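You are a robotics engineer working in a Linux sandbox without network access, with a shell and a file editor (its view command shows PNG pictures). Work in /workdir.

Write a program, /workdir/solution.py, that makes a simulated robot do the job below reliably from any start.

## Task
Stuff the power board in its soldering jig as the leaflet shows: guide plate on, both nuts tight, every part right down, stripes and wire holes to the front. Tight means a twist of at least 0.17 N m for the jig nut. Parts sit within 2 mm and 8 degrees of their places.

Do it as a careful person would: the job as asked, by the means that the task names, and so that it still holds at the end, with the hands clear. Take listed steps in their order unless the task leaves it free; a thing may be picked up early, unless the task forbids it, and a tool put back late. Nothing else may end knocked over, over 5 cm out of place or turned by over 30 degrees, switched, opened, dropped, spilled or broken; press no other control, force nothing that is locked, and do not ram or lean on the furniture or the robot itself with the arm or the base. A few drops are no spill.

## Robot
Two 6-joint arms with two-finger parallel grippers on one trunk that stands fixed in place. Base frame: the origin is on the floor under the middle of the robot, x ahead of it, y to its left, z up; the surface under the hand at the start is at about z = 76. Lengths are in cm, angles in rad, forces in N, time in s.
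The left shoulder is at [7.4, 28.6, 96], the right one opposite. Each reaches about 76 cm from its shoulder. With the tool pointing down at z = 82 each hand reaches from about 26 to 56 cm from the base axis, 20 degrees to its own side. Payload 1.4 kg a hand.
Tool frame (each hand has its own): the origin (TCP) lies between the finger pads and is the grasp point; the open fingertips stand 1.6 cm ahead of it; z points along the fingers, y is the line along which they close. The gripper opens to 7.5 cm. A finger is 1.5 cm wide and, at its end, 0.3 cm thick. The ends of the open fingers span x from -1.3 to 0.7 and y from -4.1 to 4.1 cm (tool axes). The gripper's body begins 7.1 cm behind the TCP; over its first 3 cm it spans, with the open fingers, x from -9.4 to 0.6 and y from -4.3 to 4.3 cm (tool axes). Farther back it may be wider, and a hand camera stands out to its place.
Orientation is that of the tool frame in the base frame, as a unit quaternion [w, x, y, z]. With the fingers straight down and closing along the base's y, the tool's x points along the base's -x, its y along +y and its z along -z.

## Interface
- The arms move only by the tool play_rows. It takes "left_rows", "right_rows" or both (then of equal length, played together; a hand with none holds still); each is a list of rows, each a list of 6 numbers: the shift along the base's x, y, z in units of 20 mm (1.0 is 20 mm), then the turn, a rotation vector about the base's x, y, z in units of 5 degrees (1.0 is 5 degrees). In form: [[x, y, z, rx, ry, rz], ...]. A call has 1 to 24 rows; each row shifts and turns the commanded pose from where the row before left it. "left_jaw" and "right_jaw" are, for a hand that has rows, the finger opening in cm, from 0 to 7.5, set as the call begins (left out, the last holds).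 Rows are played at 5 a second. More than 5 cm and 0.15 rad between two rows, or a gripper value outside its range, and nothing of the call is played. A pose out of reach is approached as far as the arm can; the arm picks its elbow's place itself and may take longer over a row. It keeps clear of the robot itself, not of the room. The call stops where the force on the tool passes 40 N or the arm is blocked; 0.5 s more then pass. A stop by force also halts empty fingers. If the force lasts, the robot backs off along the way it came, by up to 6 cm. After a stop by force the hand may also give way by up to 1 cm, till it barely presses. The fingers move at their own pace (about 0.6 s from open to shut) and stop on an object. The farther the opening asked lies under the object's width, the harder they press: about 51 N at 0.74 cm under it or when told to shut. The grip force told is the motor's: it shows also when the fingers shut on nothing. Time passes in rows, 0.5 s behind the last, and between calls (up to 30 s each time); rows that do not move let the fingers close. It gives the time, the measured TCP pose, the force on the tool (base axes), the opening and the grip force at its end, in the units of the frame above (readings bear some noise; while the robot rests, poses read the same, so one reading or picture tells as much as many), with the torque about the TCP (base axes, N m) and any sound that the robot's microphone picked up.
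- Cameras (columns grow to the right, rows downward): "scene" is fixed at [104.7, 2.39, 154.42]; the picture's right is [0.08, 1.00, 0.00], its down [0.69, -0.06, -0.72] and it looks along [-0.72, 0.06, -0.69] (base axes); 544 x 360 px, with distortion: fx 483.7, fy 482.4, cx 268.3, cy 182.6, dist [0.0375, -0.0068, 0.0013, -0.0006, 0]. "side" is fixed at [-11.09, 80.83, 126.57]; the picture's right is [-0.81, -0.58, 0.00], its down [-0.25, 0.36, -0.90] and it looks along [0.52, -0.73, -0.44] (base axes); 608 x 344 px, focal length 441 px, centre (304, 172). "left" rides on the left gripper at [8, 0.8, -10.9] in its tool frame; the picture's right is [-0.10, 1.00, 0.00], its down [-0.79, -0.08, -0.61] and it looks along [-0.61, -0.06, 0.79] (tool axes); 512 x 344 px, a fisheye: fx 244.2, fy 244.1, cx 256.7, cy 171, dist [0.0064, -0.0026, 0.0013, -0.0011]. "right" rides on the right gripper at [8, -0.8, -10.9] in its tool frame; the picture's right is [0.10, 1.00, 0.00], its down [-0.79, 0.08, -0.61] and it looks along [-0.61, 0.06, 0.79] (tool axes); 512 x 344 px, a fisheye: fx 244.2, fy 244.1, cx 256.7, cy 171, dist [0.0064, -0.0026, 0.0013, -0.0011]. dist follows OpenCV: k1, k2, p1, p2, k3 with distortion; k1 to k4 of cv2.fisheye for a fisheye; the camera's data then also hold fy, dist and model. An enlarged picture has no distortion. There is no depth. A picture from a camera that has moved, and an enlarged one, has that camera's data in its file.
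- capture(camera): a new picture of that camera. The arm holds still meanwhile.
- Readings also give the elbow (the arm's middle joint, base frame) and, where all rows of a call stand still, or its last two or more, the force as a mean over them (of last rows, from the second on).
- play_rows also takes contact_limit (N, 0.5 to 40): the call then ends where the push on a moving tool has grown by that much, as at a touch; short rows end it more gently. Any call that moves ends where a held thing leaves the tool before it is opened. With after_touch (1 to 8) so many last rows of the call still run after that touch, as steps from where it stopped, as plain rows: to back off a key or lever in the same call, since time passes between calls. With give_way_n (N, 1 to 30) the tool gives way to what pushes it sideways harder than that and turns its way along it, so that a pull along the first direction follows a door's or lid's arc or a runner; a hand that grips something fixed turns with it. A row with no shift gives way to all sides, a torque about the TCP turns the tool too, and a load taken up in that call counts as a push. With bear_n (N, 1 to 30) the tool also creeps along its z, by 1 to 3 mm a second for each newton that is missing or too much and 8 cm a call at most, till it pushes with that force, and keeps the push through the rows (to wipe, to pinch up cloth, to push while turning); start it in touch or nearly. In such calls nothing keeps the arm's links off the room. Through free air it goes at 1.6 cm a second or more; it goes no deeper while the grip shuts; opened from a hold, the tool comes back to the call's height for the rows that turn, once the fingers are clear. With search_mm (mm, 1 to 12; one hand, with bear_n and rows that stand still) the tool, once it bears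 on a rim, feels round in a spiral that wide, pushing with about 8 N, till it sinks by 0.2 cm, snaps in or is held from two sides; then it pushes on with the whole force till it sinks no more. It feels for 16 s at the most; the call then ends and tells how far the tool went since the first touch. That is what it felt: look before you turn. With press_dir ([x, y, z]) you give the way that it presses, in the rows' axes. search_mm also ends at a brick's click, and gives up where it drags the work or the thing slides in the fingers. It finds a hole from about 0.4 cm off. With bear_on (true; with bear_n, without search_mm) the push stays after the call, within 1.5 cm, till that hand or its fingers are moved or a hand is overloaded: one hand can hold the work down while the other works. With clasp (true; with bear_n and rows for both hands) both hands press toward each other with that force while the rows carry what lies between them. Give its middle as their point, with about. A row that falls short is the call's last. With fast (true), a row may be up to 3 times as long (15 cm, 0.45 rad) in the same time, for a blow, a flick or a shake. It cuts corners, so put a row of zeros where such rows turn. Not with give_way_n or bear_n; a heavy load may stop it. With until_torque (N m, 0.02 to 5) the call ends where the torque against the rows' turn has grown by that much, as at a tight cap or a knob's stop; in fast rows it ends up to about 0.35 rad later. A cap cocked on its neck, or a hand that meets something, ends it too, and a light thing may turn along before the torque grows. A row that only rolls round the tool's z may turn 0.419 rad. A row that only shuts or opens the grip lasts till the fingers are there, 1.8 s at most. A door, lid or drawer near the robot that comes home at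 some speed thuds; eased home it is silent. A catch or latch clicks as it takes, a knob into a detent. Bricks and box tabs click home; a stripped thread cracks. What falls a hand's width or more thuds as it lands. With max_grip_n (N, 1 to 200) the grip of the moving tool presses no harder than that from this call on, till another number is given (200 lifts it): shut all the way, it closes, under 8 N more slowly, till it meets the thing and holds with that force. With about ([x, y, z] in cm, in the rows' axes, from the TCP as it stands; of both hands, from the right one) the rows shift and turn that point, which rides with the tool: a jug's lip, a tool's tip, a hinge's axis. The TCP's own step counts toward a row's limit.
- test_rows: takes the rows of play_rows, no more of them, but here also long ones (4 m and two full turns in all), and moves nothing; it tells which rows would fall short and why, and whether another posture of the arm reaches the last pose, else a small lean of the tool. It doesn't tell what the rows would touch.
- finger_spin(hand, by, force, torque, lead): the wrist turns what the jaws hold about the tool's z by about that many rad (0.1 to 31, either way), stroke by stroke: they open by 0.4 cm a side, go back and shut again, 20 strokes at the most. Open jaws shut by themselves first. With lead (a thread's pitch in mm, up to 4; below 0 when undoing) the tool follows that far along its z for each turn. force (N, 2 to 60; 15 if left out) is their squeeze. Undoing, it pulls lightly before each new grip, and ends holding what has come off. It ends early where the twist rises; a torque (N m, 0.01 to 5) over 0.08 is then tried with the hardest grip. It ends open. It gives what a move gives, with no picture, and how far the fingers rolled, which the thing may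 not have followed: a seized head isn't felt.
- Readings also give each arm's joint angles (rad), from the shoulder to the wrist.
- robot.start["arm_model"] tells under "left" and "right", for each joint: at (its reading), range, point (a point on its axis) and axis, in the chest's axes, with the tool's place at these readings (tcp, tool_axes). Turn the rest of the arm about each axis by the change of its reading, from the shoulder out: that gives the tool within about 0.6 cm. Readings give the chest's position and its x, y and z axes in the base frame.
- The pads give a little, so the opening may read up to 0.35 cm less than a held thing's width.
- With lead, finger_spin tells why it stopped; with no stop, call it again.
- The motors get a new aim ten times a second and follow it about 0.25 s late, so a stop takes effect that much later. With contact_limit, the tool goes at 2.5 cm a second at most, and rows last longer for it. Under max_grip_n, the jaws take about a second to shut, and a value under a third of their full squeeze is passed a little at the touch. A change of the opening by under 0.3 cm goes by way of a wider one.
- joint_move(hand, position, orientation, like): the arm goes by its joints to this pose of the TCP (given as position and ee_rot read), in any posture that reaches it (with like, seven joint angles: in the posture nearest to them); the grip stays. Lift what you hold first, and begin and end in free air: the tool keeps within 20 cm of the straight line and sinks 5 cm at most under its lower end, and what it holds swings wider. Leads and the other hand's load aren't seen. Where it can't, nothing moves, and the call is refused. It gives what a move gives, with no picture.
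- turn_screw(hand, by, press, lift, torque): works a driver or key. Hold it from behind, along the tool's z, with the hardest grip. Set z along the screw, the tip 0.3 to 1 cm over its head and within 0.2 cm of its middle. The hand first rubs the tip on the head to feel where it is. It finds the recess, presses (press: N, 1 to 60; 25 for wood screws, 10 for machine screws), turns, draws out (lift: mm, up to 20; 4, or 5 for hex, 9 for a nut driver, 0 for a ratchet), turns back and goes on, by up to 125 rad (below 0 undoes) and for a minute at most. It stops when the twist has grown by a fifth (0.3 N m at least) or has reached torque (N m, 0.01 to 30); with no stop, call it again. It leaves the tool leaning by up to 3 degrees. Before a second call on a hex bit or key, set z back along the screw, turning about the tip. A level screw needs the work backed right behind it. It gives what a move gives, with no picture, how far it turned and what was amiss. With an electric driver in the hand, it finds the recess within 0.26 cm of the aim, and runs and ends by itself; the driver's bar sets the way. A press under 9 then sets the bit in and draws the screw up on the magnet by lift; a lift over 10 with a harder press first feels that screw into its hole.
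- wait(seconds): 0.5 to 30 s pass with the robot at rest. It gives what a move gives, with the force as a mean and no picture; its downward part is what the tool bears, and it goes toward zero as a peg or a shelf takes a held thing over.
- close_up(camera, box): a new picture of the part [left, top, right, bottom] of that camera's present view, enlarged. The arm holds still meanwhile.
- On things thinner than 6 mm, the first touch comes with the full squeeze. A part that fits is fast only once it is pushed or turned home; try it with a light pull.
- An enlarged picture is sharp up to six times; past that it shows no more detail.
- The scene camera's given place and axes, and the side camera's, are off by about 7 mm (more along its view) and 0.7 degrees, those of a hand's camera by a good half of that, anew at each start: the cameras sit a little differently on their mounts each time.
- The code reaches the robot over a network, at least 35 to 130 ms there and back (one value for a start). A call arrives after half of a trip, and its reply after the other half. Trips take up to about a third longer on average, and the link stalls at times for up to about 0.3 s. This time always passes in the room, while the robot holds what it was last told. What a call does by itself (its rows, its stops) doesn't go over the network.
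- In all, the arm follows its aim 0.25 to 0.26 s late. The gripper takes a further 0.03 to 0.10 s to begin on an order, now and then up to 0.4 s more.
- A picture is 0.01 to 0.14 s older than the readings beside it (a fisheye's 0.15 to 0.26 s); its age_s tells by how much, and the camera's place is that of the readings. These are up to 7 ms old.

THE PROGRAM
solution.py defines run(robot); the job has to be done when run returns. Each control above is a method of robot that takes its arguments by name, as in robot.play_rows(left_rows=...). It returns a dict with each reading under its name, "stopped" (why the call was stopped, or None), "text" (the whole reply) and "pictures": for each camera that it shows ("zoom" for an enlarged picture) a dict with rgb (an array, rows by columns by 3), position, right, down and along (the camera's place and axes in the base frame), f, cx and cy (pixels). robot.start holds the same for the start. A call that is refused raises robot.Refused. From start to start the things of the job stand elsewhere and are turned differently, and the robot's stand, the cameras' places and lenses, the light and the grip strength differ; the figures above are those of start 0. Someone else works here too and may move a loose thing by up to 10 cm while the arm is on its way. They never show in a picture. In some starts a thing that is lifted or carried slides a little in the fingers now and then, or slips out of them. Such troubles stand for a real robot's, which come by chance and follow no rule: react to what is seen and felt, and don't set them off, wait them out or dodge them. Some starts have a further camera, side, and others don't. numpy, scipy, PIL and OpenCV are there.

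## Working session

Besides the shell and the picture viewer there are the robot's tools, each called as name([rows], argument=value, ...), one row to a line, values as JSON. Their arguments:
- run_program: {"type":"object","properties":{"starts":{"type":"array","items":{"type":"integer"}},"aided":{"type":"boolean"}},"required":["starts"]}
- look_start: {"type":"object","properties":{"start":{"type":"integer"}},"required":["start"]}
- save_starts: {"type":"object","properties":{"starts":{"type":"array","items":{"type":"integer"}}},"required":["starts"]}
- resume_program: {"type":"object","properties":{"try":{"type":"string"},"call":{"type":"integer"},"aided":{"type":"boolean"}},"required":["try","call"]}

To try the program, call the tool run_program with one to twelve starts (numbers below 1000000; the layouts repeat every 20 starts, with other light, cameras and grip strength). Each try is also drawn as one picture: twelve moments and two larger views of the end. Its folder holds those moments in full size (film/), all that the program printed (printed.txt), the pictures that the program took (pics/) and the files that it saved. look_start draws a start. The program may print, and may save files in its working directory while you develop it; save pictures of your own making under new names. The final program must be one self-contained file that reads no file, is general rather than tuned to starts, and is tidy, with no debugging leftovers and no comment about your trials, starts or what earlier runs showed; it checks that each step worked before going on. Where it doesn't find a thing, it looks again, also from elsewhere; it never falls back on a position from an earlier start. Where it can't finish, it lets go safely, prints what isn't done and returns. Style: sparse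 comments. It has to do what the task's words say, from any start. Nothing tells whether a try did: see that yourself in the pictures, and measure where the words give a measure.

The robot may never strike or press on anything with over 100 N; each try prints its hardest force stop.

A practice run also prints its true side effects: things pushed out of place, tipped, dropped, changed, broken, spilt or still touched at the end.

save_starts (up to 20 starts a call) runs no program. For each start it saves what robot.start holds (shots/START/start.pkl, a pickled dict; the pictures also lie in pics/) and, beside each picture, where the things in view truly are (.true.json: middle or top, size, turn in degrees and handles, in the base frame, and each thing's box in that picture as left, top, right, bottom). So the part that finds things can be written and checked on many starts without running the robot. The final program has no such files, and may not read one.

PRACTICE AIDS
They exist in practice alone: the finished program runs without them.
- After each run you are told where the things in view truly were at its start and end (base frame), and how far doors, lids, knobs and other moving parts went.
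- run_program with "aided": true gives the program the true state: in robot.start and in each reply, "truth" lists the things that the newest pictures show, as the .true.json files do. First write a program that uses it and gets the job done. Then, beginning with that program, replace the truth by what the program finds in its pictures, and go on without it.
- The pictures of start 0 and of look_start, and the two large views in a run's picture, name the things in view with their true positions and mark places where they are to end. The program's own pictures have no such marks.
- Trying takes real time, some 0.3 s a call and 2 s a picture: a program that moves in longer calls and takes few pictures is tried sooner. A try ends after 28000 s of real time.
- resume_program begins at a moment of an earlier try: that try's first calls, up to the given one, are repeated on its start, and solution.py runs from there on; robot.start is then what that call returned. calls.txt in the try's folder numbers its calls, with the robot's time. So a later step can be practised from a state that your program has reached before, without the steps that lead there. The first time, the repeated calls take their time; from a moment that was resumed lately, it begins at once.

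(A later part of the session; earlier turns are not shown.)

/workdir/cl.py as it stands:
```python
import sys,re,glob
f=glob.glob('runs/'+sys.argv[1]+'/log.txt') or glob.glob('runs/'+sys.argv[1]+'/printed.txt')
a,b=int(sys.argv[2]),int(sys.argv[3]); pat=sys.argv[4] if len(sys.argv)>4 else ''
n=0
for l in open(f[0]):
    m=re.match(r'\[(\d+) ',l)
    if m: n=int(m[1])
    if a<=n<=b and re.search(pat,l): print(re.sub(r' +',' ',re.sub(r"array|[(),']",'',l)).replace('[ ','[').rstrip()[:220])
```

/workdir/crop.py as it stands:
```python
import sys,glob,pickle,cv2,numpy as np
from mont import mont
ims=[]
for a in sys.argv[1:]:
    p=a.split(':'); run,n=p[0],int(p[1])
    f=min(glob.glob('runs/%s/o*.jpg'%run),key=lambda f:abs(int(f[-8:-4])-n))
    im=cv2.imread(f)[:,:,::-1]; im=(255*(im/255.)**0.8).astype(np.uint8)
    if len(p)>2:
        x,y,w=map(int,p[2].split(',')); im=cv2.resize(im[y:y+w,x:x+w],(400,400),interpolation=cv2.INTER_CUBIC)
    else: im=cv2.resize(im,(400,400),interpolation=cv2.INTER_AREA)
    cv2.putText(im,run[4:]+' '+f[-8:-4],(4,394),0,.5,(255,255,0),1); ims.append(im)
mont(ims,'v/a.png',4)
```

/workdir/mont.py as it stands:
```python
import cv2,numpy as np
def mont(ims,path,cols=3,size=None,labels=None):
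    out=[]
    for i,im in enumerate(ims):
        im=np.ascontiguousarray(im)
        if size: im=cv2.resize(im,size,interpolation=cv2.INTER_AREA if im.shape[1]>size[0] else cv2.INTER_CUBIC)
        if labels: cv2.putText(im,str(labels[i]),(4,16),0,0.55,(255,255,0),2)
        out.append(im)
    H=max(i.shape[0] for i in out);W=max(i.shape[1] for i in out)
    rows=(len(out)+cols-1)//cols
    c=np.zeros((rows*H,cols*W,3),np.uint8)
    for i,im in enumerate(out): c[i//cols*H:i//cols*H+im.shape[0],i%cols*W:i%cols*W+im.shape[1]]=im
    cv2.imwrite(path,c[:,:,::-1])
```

run_program(starts=[22,23,24,25,26,27,28,29,30,31,32,33])

```text
start 22: the program ran to its end; ended at 1246 s after 822 calls; force stops 0; side effects: none; picture: runs/028_start22/film.png
truly, at the start (base frame, cm): bare power board middle [45.2, 30.5, 79.0], turned 0.0 degrees; guide plate middle [45.2, 45.5, 78.9], turned 0.0 degrees; transformer middle [52.4, -8.4, 78.8], turned -90.0 degrees; ring choke middle [52.4, -15.2, 78.9], turned -90.0 degrees; large capacitor middle [52.4, -21.6, 79.0], turned -90.0 degrees; large capacitor middle [52.4, -27.6, 79.0], turned -90.0 degrees; small capacitor middle [47.2, -21.6, 78.5], turned -90.0 degrees; small capacitor middle [47.2, -27.6, 78.5], turned -90.0 degrees; film capacitor middle [47.0, -8.4, 78.3], turned -90.0 degrees; film capacitor middle [47.0, -14.8, 78.3], turned -90.0 degrees; relay middle [42.2, -8.4, 78.3], turned -90.0 degrees; relay middle [42.2, -14.8, 78.3], turned -90.0 degrees; relay middle [42.2, -21.6, 78.3], turned -90.0 degrees; relay middle [42.2, -27.6, 78.3], turned -90.0 degrees; three-way terminal middle [37.6, -14.8, 78.3], turned -90.0 degrees; three-way terminal middle [37.6, -21.6, 78.3], turned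 -90.0 degrees
truly, at the end (base frame, cm): bare power board middle [46.4, 10.0, 80.2], turned -90.0 degrees; guide plate middle [46.4, 10.0, 80.6], turned -90.0 degrees; transformer middle [50.4, 17.3, 80.4], turned -91.0 degrees; ring choke middle [51.2, 12.0, 80.4], turned -90.0 degrees; large capacitor middle [50.9, 7.0, 80.6], turned -90.0 degrees; large capacitor middle [50.9, 2.6, 80.6], turned -90.0 degrees; small capacitor middle [47.4, 5.6, 80.1], turned -90.0 degrees; small capacitor middle [47.4, 2.2, 80.1], turned -90.0 degrees; film capacitor middle [47.0, 18.1, 79.9], turned -91.0 degrees; film capacitor middle [47.0, 14.2, 79.9], turned -90.0 degrees; relay middle [44.2, 18.1, 79.9], turned -90.0 degrees; relay middle [44.2, 14.5, 79.9], turned -90.0 degrees; relay middle [44.2, 5.6, 79.9], turned -90.0 degrees; relay middle [44.2, 2.0, 79.9], turned -90.0 degrees; three-way terminal middle [41.1, 12.5, 80.2], turned -90.0 degrees; three-way terminal middle [41.3, 7.7, 79.9], turned -90.0 degrees
findi 20, board 20, guide 37, nut 195, nut 98, two-w 26, three 48, three 22, three 21, relay 26, relay 28, relay 22, relay 32, small 42, small 25, film  24, film  25, ring  25, trans 24, large 34, large 27
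[822 1246s] END wall 3899

start 23: the program ran to its end; ended at 1177 s after 756 calls; force stops 0; side effects: none; picture: runs/028_start23/film.png
truly, at the start (base frame, cm): bare power board middle [45.2, 30.5, 79.0], turned 0.0 degrees; guide plate middle [45.2, 45.5, 78.9], turned 0.0 degrees; transformer middle [52.4, -8.4, 78.8], turned -90.0 degrees; ring choke middle [52.4, -15.2, 78.9], turned -90.0 degrees; large capacitor middle [52.4, -21.6, 79.0], turned -90.0 degrees; large capacitor middle [52.4, -27.6, 79.0], turned -90.0 degrees; small capacitor middle [47.2, -21.6, 78.5], turned -90.0 degrees; small capacitor middle [47.2, -27.6, 78.5], turned -90.0 degrees; film capacitor middle [47.0, -8.4, 78.3], turned -90.0 degrees; film capacitor middle [47.0, -14.8, 78.3], turned -90.0 degrees; relay middle [42.2, -8.4, 78.3], turned -90.0 degrees; relay middle [42.2, -14.8, 78.3], turned -90.0 degrees; relay middle [42.2, -21.6, 78.3], turned -90.0 degrees; relay middle [42.2, -27.6, 78.3], turned -90.0 degrees; three-way terminal middle [37.6, -14.8, 78.3], turned -90.0 degrees; three-way terminal middle [37.6, -21.6, 78.3], turned -90.0 degrees
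truly, at the end (base frame, cm): bare power board middle [46.4, 10.0, 80.2], turned -90.0 degrees; guide plate middle [46.3, 10.0, 80.6], turned -90.0 degrees; transformer middle [50.4, 17.3, 80.4], turned -90.0 degrees; ring choke middle [51.1, 12.0, 80.4], turned -91.0 degrees; large capacitor middle [50.8, 2.6, 80.6], turned -90.0 degrees; large capacitor middle [50.8, 7.0, 80.6], turned -89.0 degrees; small capacitor middle [47.3, 5.6, 80.1], turned -89.0 degrees; small capacitor middle [47.3, 2.2, 80.1], turned -90.0 degrees; film capacitor middle [47.0, 18.0, 79.9], turned -90.0 degrees; film capacitor middle [47.0, 14.3, 79.9], turned -90.0 degrees; relay middle [44.2, 18.1, 79.9], turned -90.0 degrees; relay middle [44.2, 14.5, 79.9], turned -91.0 degrees; relay middle [44.1, 5.6, 79.9], turned -90.0 degrees; relay middle [44.1, 2.0, 79.9], turned -90.0 degrees; three-way terminal middle [41.2, 12.5, 79.9], turned -90.0 degrees; three-way terminal middle [41.2, 7.6, 79.9], turned -90.0 degrees
findi 18, board 29, guide 44, nut 144, nut 84, two-w 29, three 24, three 31, three 23, relay 44, relay 26, relay 23, relay 26, small 31, small 24, film  23, film  28, ring  26, trans 32, large 25, large 21
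[756 1177s] END wall 3752

start 24: the program ran to its end; ended at 1346 s after 871 calls; force stops 0; side effects: none; picture: runs/028_start24/film.png
truly, at the start (base frame, cm): bare power board middle [45.2, 30.5, 79.0], turned 0.0 degrees; guide plate middle [45.2, 45.5, 78.9], turned 0.0 degrees; transformer middle [52.4, -8.4, 78.8], turned -90.0 degrees; ring choke middle [52.4, -15.2, 78.9], turned -90.0 degrees; large capacitor middle [52.4, -21.6, 79.0], turned -90.0 degrees; large capacitor middle [52.4, -27.6, 79.0], turned -90.0 degrees; small capacitor middle [47.2, -21.6, 78.5], turned -90.0 degrees; small capacitor middle [47.2, -27.6, 78.5], turned -90.0 degrees; film capacitor middle [47.0, -8.4, 78.3], turned -90.0 degrees; film capacitor middle [47.0, -14.8, 78.3], turned -90.0 degrees; relay middle [42.2, -8.4, 78.3], turned -90.0 degrees; relay middle [42.2, -14.8, 78.3], turned -90.0 degrees; relay middle [42.2, -21.6, 78.3], turned -90.0 degrees; relay middle [42.2, -27.6, 78.3], turned -90.0 degrees; three-way terminal middle [37.6, -14.8, 78.3], turned -90.0 degrees; three-way terminal middle [37.6, -21.6, 78.3], turned -90.0 degrees
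truly, at the end (base frame, cm): bare power board middle [46.4, 10.0, 80.2], turned -90.0 degrees; guide plate middle [46.4, 10.0, 80.6], turned -90.0 degrees; transformer middle [50.4, 17.2, 80.4], turned -90.0 degrees; ring choke middle [51.2, 12.0, 80.4], turned -91.0 degrees; large capacitor middle [50.8, 7.0, 80.6], turned -90.0 degrees; large capacitor middle [50.8, 2.6, 80.6], turned -89.0 degrees; small capacitor middle [47.3, 5.6, 80.1], turned -88.0 degrees; small capacitor middle [47.3, 2.2, 80.1], turned -88.0 degrees; film capacitor middle [47.0, 18.1, 79.9], turned -90.0 degrees; film capacitor middle [47.0, 14.2, 79.9], turned -91.0 degrees; relay middle [44.2, 18.1, 79.9], turned -90.0 degrees; relay middle [44.2, 14.5, 79.9], turned -90.0 degrees; relay middle [44.1, 5.6, 79.9], turned -90.0 degrees; relay middle [44.1, 2.0, 79.9], turned -90.0 degrees; three-way terminal middle [41.3, 12.5, 79.9], turned -90.0 degrees; three-way terminal middle [41.3, 7.6, 79.9], turned -90.0 degrees
Trying again: a nut isn't where it was
findi 18, board 19, guide 49, nut 162, nut 102, two-w 28, three 33, three 29, three 23, relay 24, relay 47, relay 26, relay 27, small 32, small 36, film  27, film  78, ring  27, trans 24, large 33, large 26
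[871 1346s] END wall 4235

start 25: the program ran to its end; ended at 1281 s after 794 calls; force stops 0; side effects: none; picture: runs/028_start25/film.png
truly, at the start (base frame, cm): bare power board middle [45.2, 30.5, 79.0], turned 0.0 degrees; guide plate middle [45.2, 45.5, 78.9], turned 0.0 degrees; transformer middle [52.4, -8.4, 78.8], turned -90.0 degrees; ring choke middle [52.4, -15.2, 78.9], turned -90.0 degrees; large capacitor middle [52.4, -21.6, 79.0], turned -90.0 degrees; large capacitor middle [52.4, -27.6, 79.0], turned -90.0 degrees; small capacitor middle [47.2, -21.6, 78.5], turned -90.0 degrees; small capacitor middle [47.2, -27.6, 78.5], turned -90.0 degrees; film capacitor middle [47.0, -8.4, 78.3], turned -90.0 degrees; film capacitor middle [47.0, -14.8, 78.3], turned -90.0 degrees; relay middle [42.2, -8.4, 78.3], turned -90.0 degrees; relay middle [42.2, -14.8, 78.3], turned -90.0 degrees; relay middle [42.2, -21.6, 78.3], turned -90.0 degrees; relay middle [42.2, -27.6, 78.3], turned -90.0 degrees; three-way terminal middle [37.6, -14.8, 78.3], turned -90.0 degrees; three-way terminal middle [37.6, -21.6, 78.3], turned -90.0 degrees
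truly, at the end (base frame, cm): bare power board middle [46.4, 10.0, 80.2], turned -90.0 degrees; guide plate middle [46.4, 10.0, 80.6], turned -90.0 degrees; transformer middle [50.4, 17.3, 80.4], turned -90.0 degrees; ring choke middle [51.2, 12.0, 80.4], turned -91.0 degrees; large capacitor middle [50.9, 7.0, 80.6], turned -89.0 degrees; large capacitor middle [50.9, 2.6, 80.6], turned -90.0 degrees; small capacitor middle [47.4, 2.2, 80.1], turned -89.0 degrees; small capacitor middle [47.4, 5.6, 80.1], turned -91.0 degrees; film capacitor middle [47.0, 18.1, 79.9], turned -91.0 degrees; film capacitor middle [47.0, 14.3, 79.9], turned -90.0 degrees; relay middle [44.2, 18.1, 79.9], turned -90.0 degrees; relay middle [44.2, 14.5, 79.9], turned -90.0 degrees; relay middle [44.1, 5.6, 79.9], turned -90.0 degrees; relay middle [44.1, 2.0, 79.9], turned -90.0 degrees; three-way terminal middle [41.3, 12.5, 79.9], turned -90.0 degrees; three-way terminal middle [41.3, 7.6, 79.9], turned -90.0 degrees
findi 18, board 21, guide 27, nut 166, nut 86, two-w 27, three 31, three 23, three 22, relay 26, relay 23, relay 33, relay 28, small 49, small 34, film  32, film  25, ring  27, trans 27, large 37, large 31
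[794 1281s] END wall 4031

start 26: the program ran to its end; ended at 2114 s after 1190 calls; force stops 0; side effects: none; picture: runs/028_start26/film.png
truly, at the start (base frame, cm): bare power board middle [45.2, 30.5, 79.0], turned 0.0 degrees; guide plate middle [45.2, 45.5, 78.9], turned 0.0 degrees; transformer middle [52.4, -8.4, 78.8], turned -90.0 degrees; ring choke middle [52.4, -15.2, 78.9], turned -90.0 degrees; large capacitor middle [52.4, -21.6, 79.0], turned -90.0 degrees; large capacitor middle [52.4, -27.6, 79.0], turned -90.0 degrees; small capacitor middle [47.2, -21.6, 78.5], turned -90.0 degrees; small capacitor middle [47.2, -27.6, 78.5], turned -90.0 degrees; film capacitor middle [47.0, -8.4, 78.3], turned -90.0 degrees; film capacitor middle [47.0, -14.8, 78.3], turned -90.0 degrees; relay middle [42.2, -8.4, 78.3], turned -90.0 degrees; relay middle [42.2, -14.8, 78.3], turned -90.0 degrees; relay middle [42.2, -21.6, 78.3], turned -90.0 degrees; relay middle [42.2, -27.6, 78.3], turned -90.0 degrees; three-way terminal middle [37.6, -14.8, 78.3], turned -90.0 degrees; three-way terminal middle [37.6, -21.6, 78.3], turned -90.0 degrees
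truly, at the end (base frame, cm): bare power board middle [46.4, 10.0, 80.2], turned -90.0 degrees; guide plate middle [46.4, 10.0, 80.6], turned -90.0 degrees; transformer middle [50.4, 17.2, 80.4], turned -90.0 degrees; ring choke middle [51.2, 12.0, 80.4], turned -90.0 degrees; large capacitor middle [50.9, 7.0, 80.6], turned -88.0 degrees; large capacitor middle [50.9, 2.6, 80.6], turned -90.0 degrees; small capacitor middle [47.4, 2.2, 80.1], turned -90.0 degrees; small capacitor middle [47.4, 5.6, 80.1], turned -90.0 degrees; film capacitor middle [47.0, 18.0, 79.9], turned -90.0 degrees; film capacitor middle [47.0, -14.8, 78.3], turned -90.0 degrees; relay middle [44.2, 18.0, 79.9], turned -89.0 degrees; relay middle [44.2, 14.5, 79.9], turned -90.0 degrees; relay middle [44.2, 5.6, 79.9], turned -90.0 degrees; relay middle [44.2, 2.0, 79.9], turned -89.0 degrees; three-way terminal middle [41.3, 12.4, 79.9], turned -89.0 degrees; three-way terminal middle [41.3, 7.6, 79.9], turned -90.0 degrees
Trying again: a nut won't go tight
Trying again: can't find a nut
Trying again: can't find a nut
Trying again: can't find a nut
Trying again: can't find a nut
[547 1091s] FAILED nut can't find a nut
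Trying again: a film capacitor isn't where it was
Trying again: a film capacitor isn't where it was
Trying again: a film capacitor isn't where it was
Trying again: a film capacitor isn't where it was
Trying again: a film capacitor isn't where it was
[1031 1846s] FAILED film capacitor a film capacitor isn't where it was
Trying again: a ring choke isn't where it was
Trying again: a ring choke isn't where it was
Trying again: a ring choke isn't where it was
Trying again: a ring choke isn't where it was
findi 20, board 45, guide 33, nut 159, nut 290, two-w 31, three 99, three 25, three 23, relay 27, relay 59, relay 24, relay 24, small 33, small 35, film  28, film  76, ring  63, trans 42, large 31, large 22
[1190 2114s] END wall 5447

start 27: the program ran to its end; ended at 2701 s after 1522 calls; force stops 0; side effects: none; picture: runs/028_start27/film.png
truly, at the start (base frame, cm): bare power board middle [45.2, 30.5, 79.0], turned 0.0 degrees; guide plate middle [45.2, 45.5, 78.9], turned 0.0 degrees; transformer middle [52.4, -8.4, 78.8], turned -90.0 degrees; ring choke middle [52.4, -15.2, 78.9], turned -90.0 degrees; large capacitor middle [52.4, -21.6, 79.0], turned -90.0 degrees; large capacitor middle [52.4, -27.6, 79.0], turned -90.0 degrees; small capacitor middle [47.2, -21.6, 78.5], turned -90.0 degrees; small capacitor middle [47.2, -27.6, 78.5], turned -90.0 degrees; film capacitor middle [47.0, -8.4, 78.3], turned -90.0 degrees; film capacitor middle [47.0, -14.8, 78.3], turned -90.0 degrees; relay middle [42.2, -8.4, 78.3], turned -90.0 degrees; relay middle [42.2, -14.8, 78.3], turned -90.0 degrees; relay middle [42.2, -21.6, 78.3], turned -90.0 degrees; relay middle [42.2, -27.6, 78.3], turned -90.0 degrees; three-way terminal middle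 [37.6, -14.8, 78.3], turned -90.0 degrees; three-way terminal middle [37.6, -21.6, 78.3], turned -90.0 degrees
truly, at the end (base frame, cm): bare power board middle [46.4, 10.1, 80.2], turned -90.0 degrees; guide plate middle [46.4, 10.0, 80.6], turned -90.0 degrees; transformer middle [50.4, 17.3, 80.4], turned -90.0 degrees; ring choke middle [51.2, 12.1, 80.4], turned -90.0 degrees; large capacitor middle [50.9, 2.6, 80.6], turned -90.0 degrees; large capacitor middle [50.9, 7.0, 80.6], turned -90.0 degrees; small capacitor middle [47.4, 2.3, 80.1], turned -90.0 degrees; small capacitor middle [47.4, 5.7, 80.1], turned -88.0 degrees; film capacitor middle [47.0, 18.1, 79.9], turned -90.0 degrees; film capacitor middle [47.0, 14.3, 79.9], turned -90.0 degrees; relay middle [44.2, 18.1, 79.9], turned -90.0 degrees; relay middle [44.2, 14.5, 79.9], turned -90.0 degrees; relay middle [44.2, 2.1, 79.9], turned -90.0 degrees; relay middle [44.2, 5.7, 79.9], turned -90.0 degrees; three-way terminal middle [41.3, 12.5, 79.9], turned -90.0 degrees; three-way terminal middle [41.3, 2.9, 79.9], turned -90.0 degrees
Trying again: a nut won't go tight
Trying again: the nut won't start on its stud
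Trying again: the nut won't start on its stud
Trying again: the nut won't start on its stud
Trying again: the nut won't start on its stud
[839 1514s] FAILED nut a nut isn't where it was
Trying again: a nut isn't where it was
Trying again: a pose is out of the left arm's reach
Trying again: a nut isn't where it was
Trying again: a nut isn't where it was
Trying again: a nut isn't where it was
[1060 1997s] FAILED nut a nut isn't where it was
Trying again: a film capacitor isn't where it was
Trying again: a ring choke isn't where it was
Trying again: a ring choke isn't where it was
findi 18, board 25, guide 59, nut 737, nut 221, two-w 23, three 25, three 27, three 21, relay 26, relay 48, relay 31, relay 23, small 24, small 24, film  26, film  55, ring  34, trans 28, large 24, large 22
[1522 2701s] END wall 8687

start 28: the program ran to its end; ended at 1189 s after 760 calls; force stops 0; side effects: none; picture: runs/028_start28/film.png
truly, at the start (base frame, cm): bare power board middle [45.2, 30.5, 79.0], turned 0.0 degrees; guide plate middle [45.2, 45.5, 78.9], turned 0.0 degrees; transformer middle [52.4, -8.4, 78.8], turned -90.0 degrees; ring choke middle [52.4, -15.2, 78.9], turned -90.0 degrees; large capacitor middle [52.4, -21.6, 79.0], turned -90.0 degrees; large capacitor middle [52.4, -27.6, 79.0], turned -90.0 degrees; small capacitor middle [47.2, -21.6, 78.5], turned -90.0 degrees; small capacitor middle [47.2, -27.6, 78.5], turned -90.0 degrees; film capacitor middle [47.0, -8.4, 78.3], turned -90.0 degrees; film capacitor middle [47.0, -14.8, 78.3], turned -90.0 degrees; relay middle [42.2, -8.4, 78.3], turned -90.0 degrees; relay middle [42.2, -14.8, 78.3], turned -90.0 degrees; relay middle [42.2, -21.6, 78.3], turned -90.0 degrees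; relay middle [42.2, -27.6, 78.3], turned -90.0 degrees; three-way terminal middle [37.6, -14.8, 78.3], turned -90.0 degrees; three-way terminal middle [37.6, -21.6, 78.3], turned -90.0 degrees
truly, at the end (base frame, cm): bare power board middle [46.4, 10.0, 80.2], turned -90.0 degrees; guide plate middle [46.4, 10.0, 80.6], turned -90.0 degrees; transformer middle [50.4, 17.3, 80.4], turned -90.0 degrees; ring choke middle [51.2, 12.0, 80.4], turned -90.0 degrees; large capacitor middle [50.9, 2.6, 80.6], turned -90.0 degrees; large capacitor middle [50.9, 7.0, 80.6], turned -87.0 degrees; small capacitor middle [47.4, 5.6, 80.1], turned -89.0 degrees; small capacitor middle [47.4, 2.2, 80.1], turned -89.0 degrees; film capacitor middle [47.1, 18.1, 79.9], turned -90.0 degrees; film capacitor middle [47.1, 14.3, 79.9], turned -90.0 degrees; relay middle [44.3, 18.1, 79.9], turned -90.0 degrees; relay middle [44.2, 14.5, 79.9], turned -90.0 degrees; relay middle [44.2, 5.6, 79.9], turned -90.0 degrees; relay middle [44.2, 2.0, 79.9], turned -90.0 degrees; three-way terminal middle [41.3, 12.5, 79.9], turned -90.0 degrees; three-way terminal middle [41.3, 7.7, 79.9], turned -90.0 degrees
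findi 20, board 19, guide 28, nut 169, nut 92, two-w 28, three 22, three 28, three 22, relay 25, relay 28, relay 28, relay 24, small 25, small 23, film  24, film  51, ring  23, trans 29, large 30, large 21
[760 1189s] END wall 3778

start 29: the program ran to its end; ended at 1223 s after 794 calls; force stops 0; side effects: none; picture: runs/028_start29/film.png
truly, at the start (base frame, cm): bare power board middle [45.2, 30.5, 79.0], turned 0.0 degrees; guide plate middle [45.2, 45.5, 78.9], turned 0.0 degrees; transformer middle [52.4, -8.4, 78.8], turned -90.0 degrees; ring choke middle [52.4, -15.2, 78.9], turned -90.0 degrees; large capacitor middle [52.4, -21.6, 79.0], turned -90.0 degrees; large capacitor middle [52.4, -27.6, 79.0], turned -90.0 degrees; small capacitor middle [47.2, -21.6, 78.5], turned -90.0 degrees; small capacitor middle [47.2, -27.6, 78.5], turned -90.0 degrees; film capacitor middle [47.0, -8.4, 78.3], turned -90.0 degrees; film capacitor middle [47.0, -14.8, 78.3], turned -90.0 degrees; relay middle [42.2, -8.4, 78.3], turned -90.0 degrees; relay middle [42.2, -14.8, 78.3], turned -90.0 degrees; relay middle [42.2, -21.6, 78.3], turned -90.0 degrees; relay middle [42.2, -27.6, 78.3], turned -90.0 degrees; three-way terminal middle [37.6, -14.8, 78.3], turned -90.0 degrees; three-way terminal middle [37.6, -21.6, 78.3], turned -90.0 degrees
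truly, at the end (base frame, cm): bare power board middle [46.4, 10.0, 80.2], turned -90.0 degrees; guide plate middle [46.4, 10.0, 80.6], turned -90.0 degrees; transformer middle [50.4, 17.2, 80.4], turned -90.0 degrees; ring choke middle [51.1, 12.0, 80.4], turned -91.0 degrees; large capacitor middle [50.8, 2.6, 80.6], turned -89.0 degrees; large capacitor middle [50.8, 7.0, 80.6], turned -90.0 degrees; small capacitor middle [47.3, 5.6, 80.1], turned -89.0 degrees; small capacitor middle [47.3, 2.2, 80.1], turned -90.0 degrees; film capacitor middle [47.0, 18.1, 79.9], turned -91.0 degrees; film capacitor middle [47.0, 14.3, 79.9], turned -90.0 degrees; relay middle [44.2, 18.1, 79.9], turned -90.0 degrees; relay middle [44.2, 14.5, 79.9], turned -91.0 degrees; relay middle [44.1, 5.6, 79.9], turned -90.0 degrees; relay middle [44.1, 2.0, 79.9], turned -90.0 degrees; three-way terminal middle [41.3, 12.5, 79.9], turned -90.0 degrees; three-way terminal middle [41.2, 7.6, 79.9], turned -90.0 degrees
findi 20, board 42, guide 30, nut 162, nut 98, two-w 30, three 25, three 27, three 22, relay 30, relay 27, relay 25, relay 26, small 30, small 29, film  32, film  38, ring  23, trans 29, large 22, large 26
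[794 1223s] END wall 3909

start 30: the program ran to its end; ended at 1220 s after 787 calls; force stops 0; side effects: none; picture: runs/028_start30/film.png
truly, at the start (base frame, cm): bare power board middle [45.2, 30.5, 79.0], turned 0.0 degrees; guide plate middle [45.2, 45.5, 78.9], turned 0.0 degrees; transformer middle [52.4, -8.4, 78.8], turned -90.0 degrees; ring choke middle [52.4, -15.2, 78.9], turned -90.0 degrees; large capacitor middle [52.4, -21.6, 79.0], turned -90.0 degrees; large capacitor middle [52.4, -27.6, 79.0], turned -90.0 degrees; small capacitor middle [47.2, -21.6, 78.5], turned -90.0 degrees; small capacitor middle [47.2, -27.6, 78.5], turned -90.0 degrees; film capacitor middle [47.0, -8.4, 78.3], turned -90.0 degrees; film capacitor middle [47.0, -14.8, 78.3], turned -90.0 degrees; relay middle [42.2, -8.4, 78.3], turned -90.0 degrees; relay middle [42.2, -14.8, 78.3], turned -90.0 degrees; relay middle [42.2, -21.6, 78.3], turned -90.0 degrees; relay middle [42.2, -27.6, 78.3], turned -90.0 degrees; three-way terminal middle [37.6, -14.8, 78.3], turned -90.0 degrees; three-way terminal middle [37.6, -21.6, 78.3], turned -90.0 degrees
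truly, at the end (base frame, cm): bare power board middle [46.4, 10.0, 80.2], turned -90.0 degrees; guide plate middle [46.4, 10.0, 80.6], turned -90.0 degrees; transformer middle [50.4, 17.3, 80.4], turned -90.0 degrees; ring choke middle [51.2, 12.0, 80.4], turned -90.0 degrees; large capacitor middle [50.8, 2.6, 80.6], turned -90.0 degrees; large capacitor middle [50.9, 7.0, 80.6], turned -89.0 degrees; small capacitor middle [47.3, 5.6, 80.1], turned -90.0 degrees; small capacitor middle [47.3, 2.2, 80.1], turned -90.0 degrees; film capacitor middle [47.0, 18.1, 79.9], turned -91.0 degrees; film capacitor middle [47.0, 14.3, 79.9], turned -90.0 degrees; relay middle [44.2, 18.1, 79.9], turned -90.0 degrees; relay middle [44.2, 14.5, 79.9], turned -90.0 degrees; relay middle [44.1, 5.6, 79.9], turned -90.0 degrees; relay middle [44.1, 2.0, 79.9], turned -90.0 degrees; three-way terminal middle [41.3, 12.5, 79.9], turned -90.0 degrees; three-way terminal middle [41.3, 7.6, 79.9], turned -90.0 degrees
findi 18, board 20, guide 25, nut 147, nut 97, two-w 30, three 48, three 26, three 24, relay 22, relay 26, relay 24, relay 26, small 34, small 23, film  40, film  42, ring  27, trans 34, large 24, large 29
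[787 1220s] END wall 3785

start 31: the program ran to its end; ended at 1221 s after 803 calls; force stops 0; side effects: none; picture: runs/028_start31/film.png
truly, at the start (base frame, cm): bare power board middle [45.2, 30.5, 79.0], turned 0.0 degrees; guide plate middle [45.2, 45.5, 78.9], turned 0.0 degrees; transformer middle [52.4, -8.4, 78.8], turned -90.0 degrees; ring choke middle [52.4, -15.2, 78.9], turned -90.0 degrees; large capacitor middle [52.4, -21.6, 79.0], turned -90.0 degrees; large capacitor middle [52.4, -27.6, 79.0], turned -90.0 degrees; small capacitor middle [47.2, -21.6, 78.5], turned -90.0 degrees; small capacitor middle [47.2, -27.6, 78.5], turned -90.0 degrees; film capacitor middle [47.0, -8.4, 78.3], turned -90.0 degrees; film capacitor middle [47.0, -14.8, 78.3], turned -90.0 degrees; relay middle [42.2, -8.4, 78.3], turned -90.0 degrees; relay middle [42.2, -14.8, 78.3], turned -90.0 degrees; relay middle [42.2, -21.6, 78.3], turned -90.0 degrees; relay middle [42.2, -27.6, 78.3], turned -90.0 degrees; three-way terminal middle [37.6, -14.8, 78.3], turned -90.0 degrees; three-way terminal middle [37.6, -21.6, 78.3], turned -90.0 degrees
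truly, at the end (base frame, cm): bare power board middle [46.4, 10.0, 80.2], turned -90.0 degrees; guide plate middle [46.3, 10.0, 80.6], turned -90.0 degrees; transformer middle [50.3, 17.3, 80.4], turned -90.0 degrees; ring choke middle [51.2, 12.0, 80.4], turned -90.0 degrees; large capacitor middle [50.8, 7.0, 80.6], turned -90.0 degrees; large capacitor middle [50.8, 2.6, 80.6], turned -90.0 degrees; small capacitor middle [47.3, 5.6, 80.1], turned -89.0 degrees; small capacitor middle [47.3, 2.2, 80.1], turned -89.0 degrees; film capacitor middle [47.0, 18.1, 79.9], turned -91.0 degrees; film capacitor middle [47.0, 14.3, 79.9], turned -90.0 degrees; relay middle [44.2, 18.1, 79.9], turned -90.0 degrees; relay middle [44.1, 14.5, 79.9], turned -90.0 degrees; relay middle [44.1, 5.7, 79.9], turned -90.0 degrees; relay middle [44.1, 2.0, 79.9], turned -90.0 degrees; three-way terminal middle [41.3, 12.5, 79.9], turned -90.0 degrees; three-way terminal middle [41.3, 7.7, 79.9], turned -90.0 degrees
findi 20, board 27, guide 29, nut 179, nut 102, two-w 26, three 26, three 21, three 23, relay 26, relay 28, relay 25, relay 24, small 44, small 29, film  33, film  28, ring  22, trans 32, large 28, large 30
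[803 1220s] END wall 3887

start 32: the program ran to its end; ended at 1365 s after 864 calls; force stops 0; side effects: none; picture: runs/028_start32/film.png
truly, at the start (base frame, cm): bare power board middle [45.2, 30.5, 79.0], turned 0.0 degrees; guide plate middle [45.2, 45.5, 78.9], turned 0.0 degrees; transformer middle [52.4, -8.4, 78.8], turned -90.0 degrees; ring choke middle [52.4, -15.2, 78.9], turned -90.0 degrees; large capacitor middle [52.4, -21.6, 79.0], turned -90.0 degrees; large capacitor middle [52.4, -27.6, 79.0], turned -90.0 degrees; small capacitor middle [47.2, -21.6, 78.5], turned -90.0 degrees; small capacitor middle [47.2, -27.6, 78.5], turned -90.0 degrees; film capacitor middle [47.0, -8.4, 78.3], turned -90.0 degrees; film capacitor middle [47.0, -14.8, 78.3], turned -90.0 degrees; relay middle [42.2, -8.4, 78.3], turned -90.0 degrees; relay middle [42.2, -14.8, 78.3], turned -90.0 degrees; relay middle [42.2, -21.6, 78.3], turned -90.0 degrees; relay middle [42.2, -27.6, 78.3], turned -90.0 degrees; three-way terminal middle [37.6, -14.8, 78.3], turned -90.0 degrees; three-way terminal middle [37.6, -21.6, 78.3], turned -90.0 degrees
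truly, at the end (base frame, cm): bare power board middle [46.4, 10.0, 80.2], turned -90.0 degrees; guide plate middle [46.4, 10.0, 80.6], turned -90.0 degrees; transformer middle [50.4, 17.3, 80.4], turned -90.0 degrees; ring choke middle [51.2, 12.0, 80.4], turned -90.0 degrees; large capacitor middle [50.8, 2.6, 80.6], turned -90.0 degrees; large capacitor middle [50.9, 7.0, 80.6], turned -90.0 degrees; small capacitor middle [47.3, 5.6, 80.1], turned -90.0 degrees; small capacitor middle [47.3, 2.2, 80.1], turned -90.0 degrees; film capacitor middle [47.0, 18.1, 79.9], turned -90.0 degrees; film capacitor middle [47.0, 14.3, 79.9], turned -90.0 degrees; relay middle [44.2, 18.1, 79.9], turned -90.0 degrees; relay middle [44.3, 14.5, 79.9], turned -90.0 degrees; relay middle [44.2, 5.6, 79.9], turned -90.0 degrees; relay middle [44.1, 2.0, 79.9], turned -90.0 degrees; three-way terminal middle [41.3, 12.5, 79.9], turned -90.0 degrees; three-way terminal middle [41.3, 7.7, 79.9], turned -90.0 degrees
findi 18, board 28, guide 29, nut 164, nut 100, two-w 30, three 37, three 26, three 22, relay 25, relay 23, relay 25, relay 23, small 28, small 35, film  36, film  106, ring  28, trans 32, large 26, large 22
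[864 1365s] END wall 4374

start 33: the program ran to its end; ended at 1308 s after 807 calls; force stops 0; side effects: none; picture: runs/028_start33/film.png
truly, at the start (base frame, cm): bare power board middle [45.2, 30.5, 79.0], turned 0.0 degrees; guide plate middle [45.2, 45.5, 78.9], turned 0.0 degrees; transformer middle [52.4, -8.4, 78.8], turned -90.0 degrees; ring choke middle [52.4, -15.2, 78.9], turned -90.0 degrees; large capacitor middle [52.4, -21.6, 79.0], turned -90.0 degrees; large capacitor middle [52.4, -27.6, 79.0], turned -90.0 degrees; small capacitor middle [47.2, -21.6, 78.5], turned -90.0 degrees; small capacitor middle [47.2, -27.6, 78.5], turned -90.0 degrees; film capacitor middle [47.0, -8.4, 78.3], turned -90.0 degrees; film capacitor middle [47.0, -14.8, 78.3], turned -90.0 degrees; relay middle [42.2, -8.4, 78.3], turned -90.0 degrees; relay middle [42.2, -14.8, 78.3], turned -90.0 degrees; relay middle [42.2, -21.6, 78.3], turned -90.0 degrees; relay middle [42.2, -27.6, 78.3], turned -90.0 degrees; three-way terminal middle [37.6, -14.8, 78.3], turned -90.0 degrees; three-way terminal middle [37.6, -21.6, 78.3], turned -90.0 degrees
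truly, at the end (base frame, cm): bare power board middle [46.4, 10.0, 80.2], turned -90.0 degrees; guide plate middle [46.4, 10.0, 80.6], turned -90.0 degrees; transformer middle [50.5, 17.2, 80.4], turned -90.0 degrees; ring choke middle [51.2, 12.0, 80.4], turned -91.0 degrees; large capacitor middle [50.9, 7.0, 80.6], turned -90.0 degrees; large capacitor middle [50.9, 2.5, 80.6], turned -90.0 degrees; small capacitor middle [47.4, 5.6, 80.1], turned -90.0 degrees; small capacitor middle [47.4, 2.2, 80.1], turned -88.0 degrees; film capacitor middle [47.1, 18.0, 79.9], turned -90.0 degrees; film capacitor middle [47.1, 14.2, 79.9], turned -90.0 degrees; relay middle [44.3, 18.0, 79.9], turned -90.0 degrees; relay middle [44.3, 14.4, 79.9], turned -90.0 degrees; relay middle [44.2, 5.6, 79.9], turned -90.0 degrees; relay middle [44.2, 2.0, 79.9], turned -90.0 degrees; three-way terminal middle [41.3, 12.4, 79.9], turned -90.0 degrees; three-way terminal middle [41.3, 7.6, 79.9], turned -90.0 degrees
Trying again: the nut slipped in the fingers
Trying again: the nut slipped in the fingers
findi 22, board 19, guide 33, nut 187, nut 94, two-w 27, three 26, three 23, three 21, relay 25, relay 50, relay 26, relay 26, small 27, small 23, film  27, film  37, ring  24, trans 29, large 35, large 25
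[807 1308s] END wall 4244
```

```bash
cd /workdir; ls runs | tail -14; grep -E "STEP|TROUBLE|lower_in|sunkfit|seen_down" runs/028_start22/log.txt | cut -c1-130 | sed -n 1,50p
```

```text
027_start20
027_start21
028_start22
028_start23
028_start24
028_start25
028_start26
028_start27
028_start28
028_start29
028_start30
028_start31
028_start32
028_start33
[0 0s] STEP finding the jig ()
[20 27s] STEP board ()
[40 58s] STEP guide plate ()
[77 119s] STEP nut ((11.4, 1.8),)
[272 416s] STEP nut ((-11.4, 0.0),)
[370 593s] STEP two-way terminal ((-7.2, -5.1),)
[392 634s] lower_in (np.True_, 10, False)
[396 637s] sunkfit two-way terminal [ 0.    0.02 -0.    0.03 -0.   -0.75] 0.99 75
[396 637s] sunkfit two-way terminal [-0.   -0.05 -0.27  0.03 -0.   -1.12] 0.96 73
[396 637s] sunkfit two-way terminal False 0.37 28
[396 637s] seen_down (True, 1)
[396 637s] STEP three-way terminal ((-2.4, -5.1),)
[430 692s] lower_in (np.False_, 16, False)
[440 706s] lower_in (np.True_, 9, False)
[444 710s] sunkfit three-way terminal [-0.02 -0.09  0.06 -0.03  0.    1.78] 0.72 69
[444 710s] sunkfit three-way terminal [-0.02 -0.1   0.12 -0.04 -0.    1.83] 0.72 69
[444 710s] sunkfit three-way terminal False 0.33 32
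[444 710s] seen_down (True, 1)
[444 710s] STEP three-way terminal ((2.4, -5.1),)
[462 739s] lower_in (np.True_, 9, False)
[466 743s] sunkfit three-way terminal [ 0.02 -0.13  0.12  0.03  0.   -0.1 ] 1.00 96
[466 743s] sunkfit three-way terminal False 0.54 52
[466 743s] sunkfit three-way terminal False 0.49 47
[466 743s] seen_down (True, 1)
[466 743s] STEP three-way terminal ((7.2, -5.1),)
[483 769s] lower_in (np.True_, 9, False)
[487 773s] sunkfit three-way terminal [ 0.02 -0.1   0.09  0.02  0.    0.26] 0.97 93
[487 773s] sunkfit three-way terminal [ 0.02 -0.15 -0.21  0.01  0.    0.28] 0.98 94
[487 773s] sunkfit three-way terminal False 0.46 44
[487 773s] seen_down (True, 1)
[487 773s] STEP relay ((-8.0, -2.2),)
[509 811s] lower_in (np.True_, 13, False)
[513 814s] sunkfit relay [ 0.01 -0.    0.01  0.03  0.   -0.39] 0.75 43
[513 814s] sunkfit relay [ 0.01  0.08 -0.08 -0.01 -0.   -0.45] 0.67 36
[513 814s] sunkfit relay [-0.02  0.06 -0.09 -0.   -0.    0.03] 0.77 36
[513 814s] seen_down (True, 1)
[513 814s] STEP relay ((-4.4, -2.2),)
[537 849s] lower_in (np.True_, 15, False)
[541 852s] sunkfit relay [-0.04 -0.05  0.02  0.03 -0.   -0.21] 0.98 55
[541 852s] sunkfit relay False 0.58 33
[541 852s] sunkfit relay False 0.50 29
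[541 852s] seen_down (True, 1)
[541 852s] STEP relay ((4.4, -2.2),)
[559 881s] lower_in (np.True_, 9, False)
[563 885s] sunkfit relay [ 0.02 -0.1   0.09  0.03  0.    0.92] 0.97 56
[563 885s] sunkfit relay [ 0.02 -0.14 -0.22  0.03  0.01  1.01] 0.98 57
[563 885s] sunkfit relay False 0.43 25
[563 885s] seen_down (True, 1)
[563 885s] STEP relay ((8.0, -2.2),)
[591 920s] lower_in (np.True_, 19, False)
```

View /workdir/runs/028_start22/film.png

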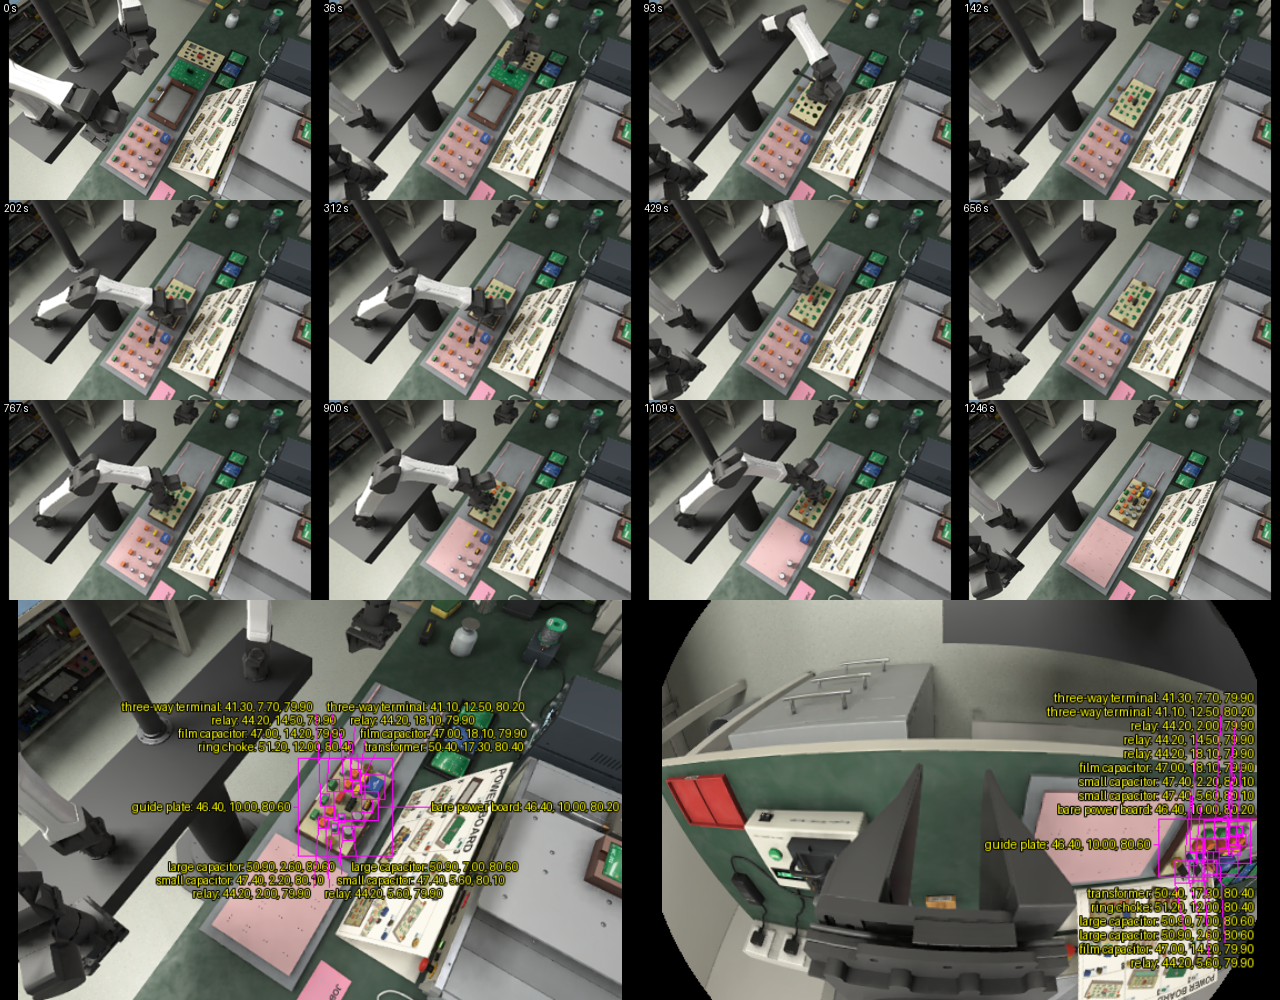

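```bash
cd /workdir; python cl.py 028_start22 410 446 | grep -v "anchor True" | awk '!s[$0]++' | cut -c1-150; python crop.py 028_start22:444 028_start22:466 028_start22:487 028_start22:541
```

```text
[411 668s] settle True 2 [-0.09 0.08 -0.01 0.1 0.6 0.06]
[412 670s] grip 0 2.3 52.0
[413 671s] go left [38.9 -15.29 86.43] miss [0.06 0.08 -0.21 0.03 0.02 0. ]
[414 671s] load three-way terminal True [-0.01 -0.19 0.17 0.3 -0.01 0.15] 0.93 76
[415 675s] go left [40.26 12.6 86.43] miss [0.13 -0.06 -0.06 0.09 -0.3 -0.1 ]
[416 675s] load three-way terminal True [0.02 0.42 -0.31 -12.81 -0.31 0.15] 0.50 42
[416 675s] observe left [-0.04 0.03 -0.02 0.06 0.02 -0.07] 399
[417 677s] go left [39.85 12.5 83.17] miss [0.07 -0.16 0.01 -0.08 -0.42 -0.01]
[418 678s] settle True 1 [-0.04 0.02 -0.15 0.04 0.08 -0.05]
[419 678s] load three-way terminal False [0.02 0.25 -0.04 0.09 0.02 -0. ] 0.85 68
[419 678s] observe left [-0.04 0.03 -0.14 0.19 0.2 -0.02] 298
[421 681s] settle True 2 [-0.04 0.06 -0.1 -0.16 -0.33 0.06]
[422 681s] load three-way terminal False [0.01 0.13 -0.03 0.05 0.03 -0.04] 0.85 68
[422 681s] observe left [-0.01 -0. -0.01 0.03 0.05 -0.02] 296
[423 682s] settle True 1 [0.06 -0.06 0.1 -0.47 -0.84 0.06]
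[424 682s] load three-way terminal False [0.01 0.11 -0.02 0.1 -0.01 -0.03] 0.97 78
[424 682s] observe left [-0.02 0. -0. 0.01 0.04 -0.01] 287
[424 682s] held_off [0.03 0.17 1.43 10.02 -5.8 -0.1 ]
[425 684s] dip np.float640.3530083502955801
[425 684s] held_off [-0.03 0.08 1.16 9.67 -5.56 -0.1 ]
[426 685s] held_off [-0.02 0.18 0.19 -0.29 0.04 0.07]
[426 685s] creep [-0.02 0.18 0.19 -0.29 0.04 0.07] F [-2.5 1.1 3.3]
[426 685s] held_off [0.17 0.36 0.51 10.02 -5.98 0.06]
[427 688s] held_off [-0.21 0.18 0.06 -0.94 1.79 -0.04]
[427 688s] creep [-0.21 0.18 0.06 -0.94 1.79 -0.04] F [0.3 -2.1 2.1]
[428 690s] bear 2 F [-3.4 2.3 3.8] Tz -0.01 None
[429 692s] held_off [-0.48 -0.17 0.5 0.13 1.1 0.48]
[429 692s] creep [-0.48 -0.17 0.5 0.13 1.1 0.48] F [-5.9 3.7 13.1]
[429 692s] held_off [-0.48 -0.17 0.3 0.13 1.1 0.48]
[430 692s] load three-way terminal False [-0. 0.03 -0.01 0.23 -0.03 0.02] 0.93 77
[430 692s] observe left [0.17 -0.07 0.19 -0.26 -0.34 0.11] 272
[430 692s] held_off [-0.39 0.04 0.47 0.68 0.78 0.62]
[430 692s] lower_in np.False_ 16 False
[431 693s] go left [39.67 12.7 83.69] miss [-0.04 0.06 0.03 0.2 0.27 0.05]
[432 695s] go left [39.19 12.59 86.43] miss [0.22 -0.09 0.3 -0.18 -0.7 -0.14]
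[433 695s] load three-way terminal True [-0. -0.05 0.02 0. 0.04 -0.02] 0.91 73
[433 695s] observe left [-0.16 0.06 -0.19 0.22 0.34 -0.09] 392
[434 697s] go left [39.37 12.51 83.18] miss [0.02 0.06 -0.16 -0.28 -0.12 0.29]
[434 697s] settle True 0 [0.07 0.01 -0.16 -0.41 -0.34 0.28]
[435 697s] load three-way terminal False [0. -0.02 0.01 0. -0.03 -0. ] 0.95 76
[435 697s] observe left [-0.09 0. -0.14 0.15 0.25 -0.1 ] 293
[435 697s] held_off [0.15 0.02 1.56 10.54 -6.02 -0.42]
[436 699s] dip np.float640.4842404329136212
[436 699s] held_off [0.08 -0.06 1.23 10.28 -5.8 -0.45]
[437 700s] held_off [0.08 0.07 0.1 0.32 -0.08 -0.45]
[437 700s] creep [0.08 0.07 0.1 0.32 -0.08 -0.45] F [-1.4 0.8 3.3]
[437 700s] held_off [0.29 0.27 0.42 10.66 -6.05 -0.44]
[438 702s] held_off [0.02 0.32 0.04 0.2 1.49 -0.7 ]
[438 702s] creep [0.02 0.32 0.04 0.2 1.49 -0.7 ] F [1.3 -1. 0.5]
[439 704s] bear 2 F [-2.4 0.6 2.4] Tz -0.02 None
[440 706s] held_off [-0.11 0.22 0.04 0.48 0.28 0.18]
[440 706s] creep [-0.11 0.22 0.04 0.48 0.28 0.18] F [-0.2 0.4 7.6]
[440 706s] held_off [-0.11 0.22 -0.16 0.48 0.28 0.18]
[440 706s] lower_in np.True_ 9 False
[441 707s] go left [39.93 12.47 81.55] miss [-0.04 0.03 -0.02 0.14 0.11 -0.08]
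[442 708s] grip 3.0999999999999996 3.09 0.0
[443 710s] go left [39.97 12.44 84.07] miss [0.04 0.02 0.17 0.07 0.03 0.03]
[444 710s] observe left [0.08 -0.05 0.1 -0.24 -0.17 0.04] 363
[444 710s] sunkfit three-way terminal [-0.02 -0.09 0.06 -0.03 0. 1.78] 0.72 69
[444 710s] sunkfit three-way terminal [-0.02 -0.1 0.12 -0.04 -0. 1.83] 0.72 69
[444 710s] sunkfit three-way terminal False 0.33 32
[444 710s] seen_down True 1
[444 710s] STEP three-way terminal 2.4 -5.1
[444 710s] take_stock 0
[444 710s] best_way 18 right [39.91 -21.86 79.87]
[445 714s] go left [26. 44. 95.] miss [0.23 0.13 0.07 0.33 -0.6 0.09]
[446 718s] go right [39.36 -21.9 83.34] miss [0.25 -0.08 0.25 0.12 -0.63 -0.18]
```

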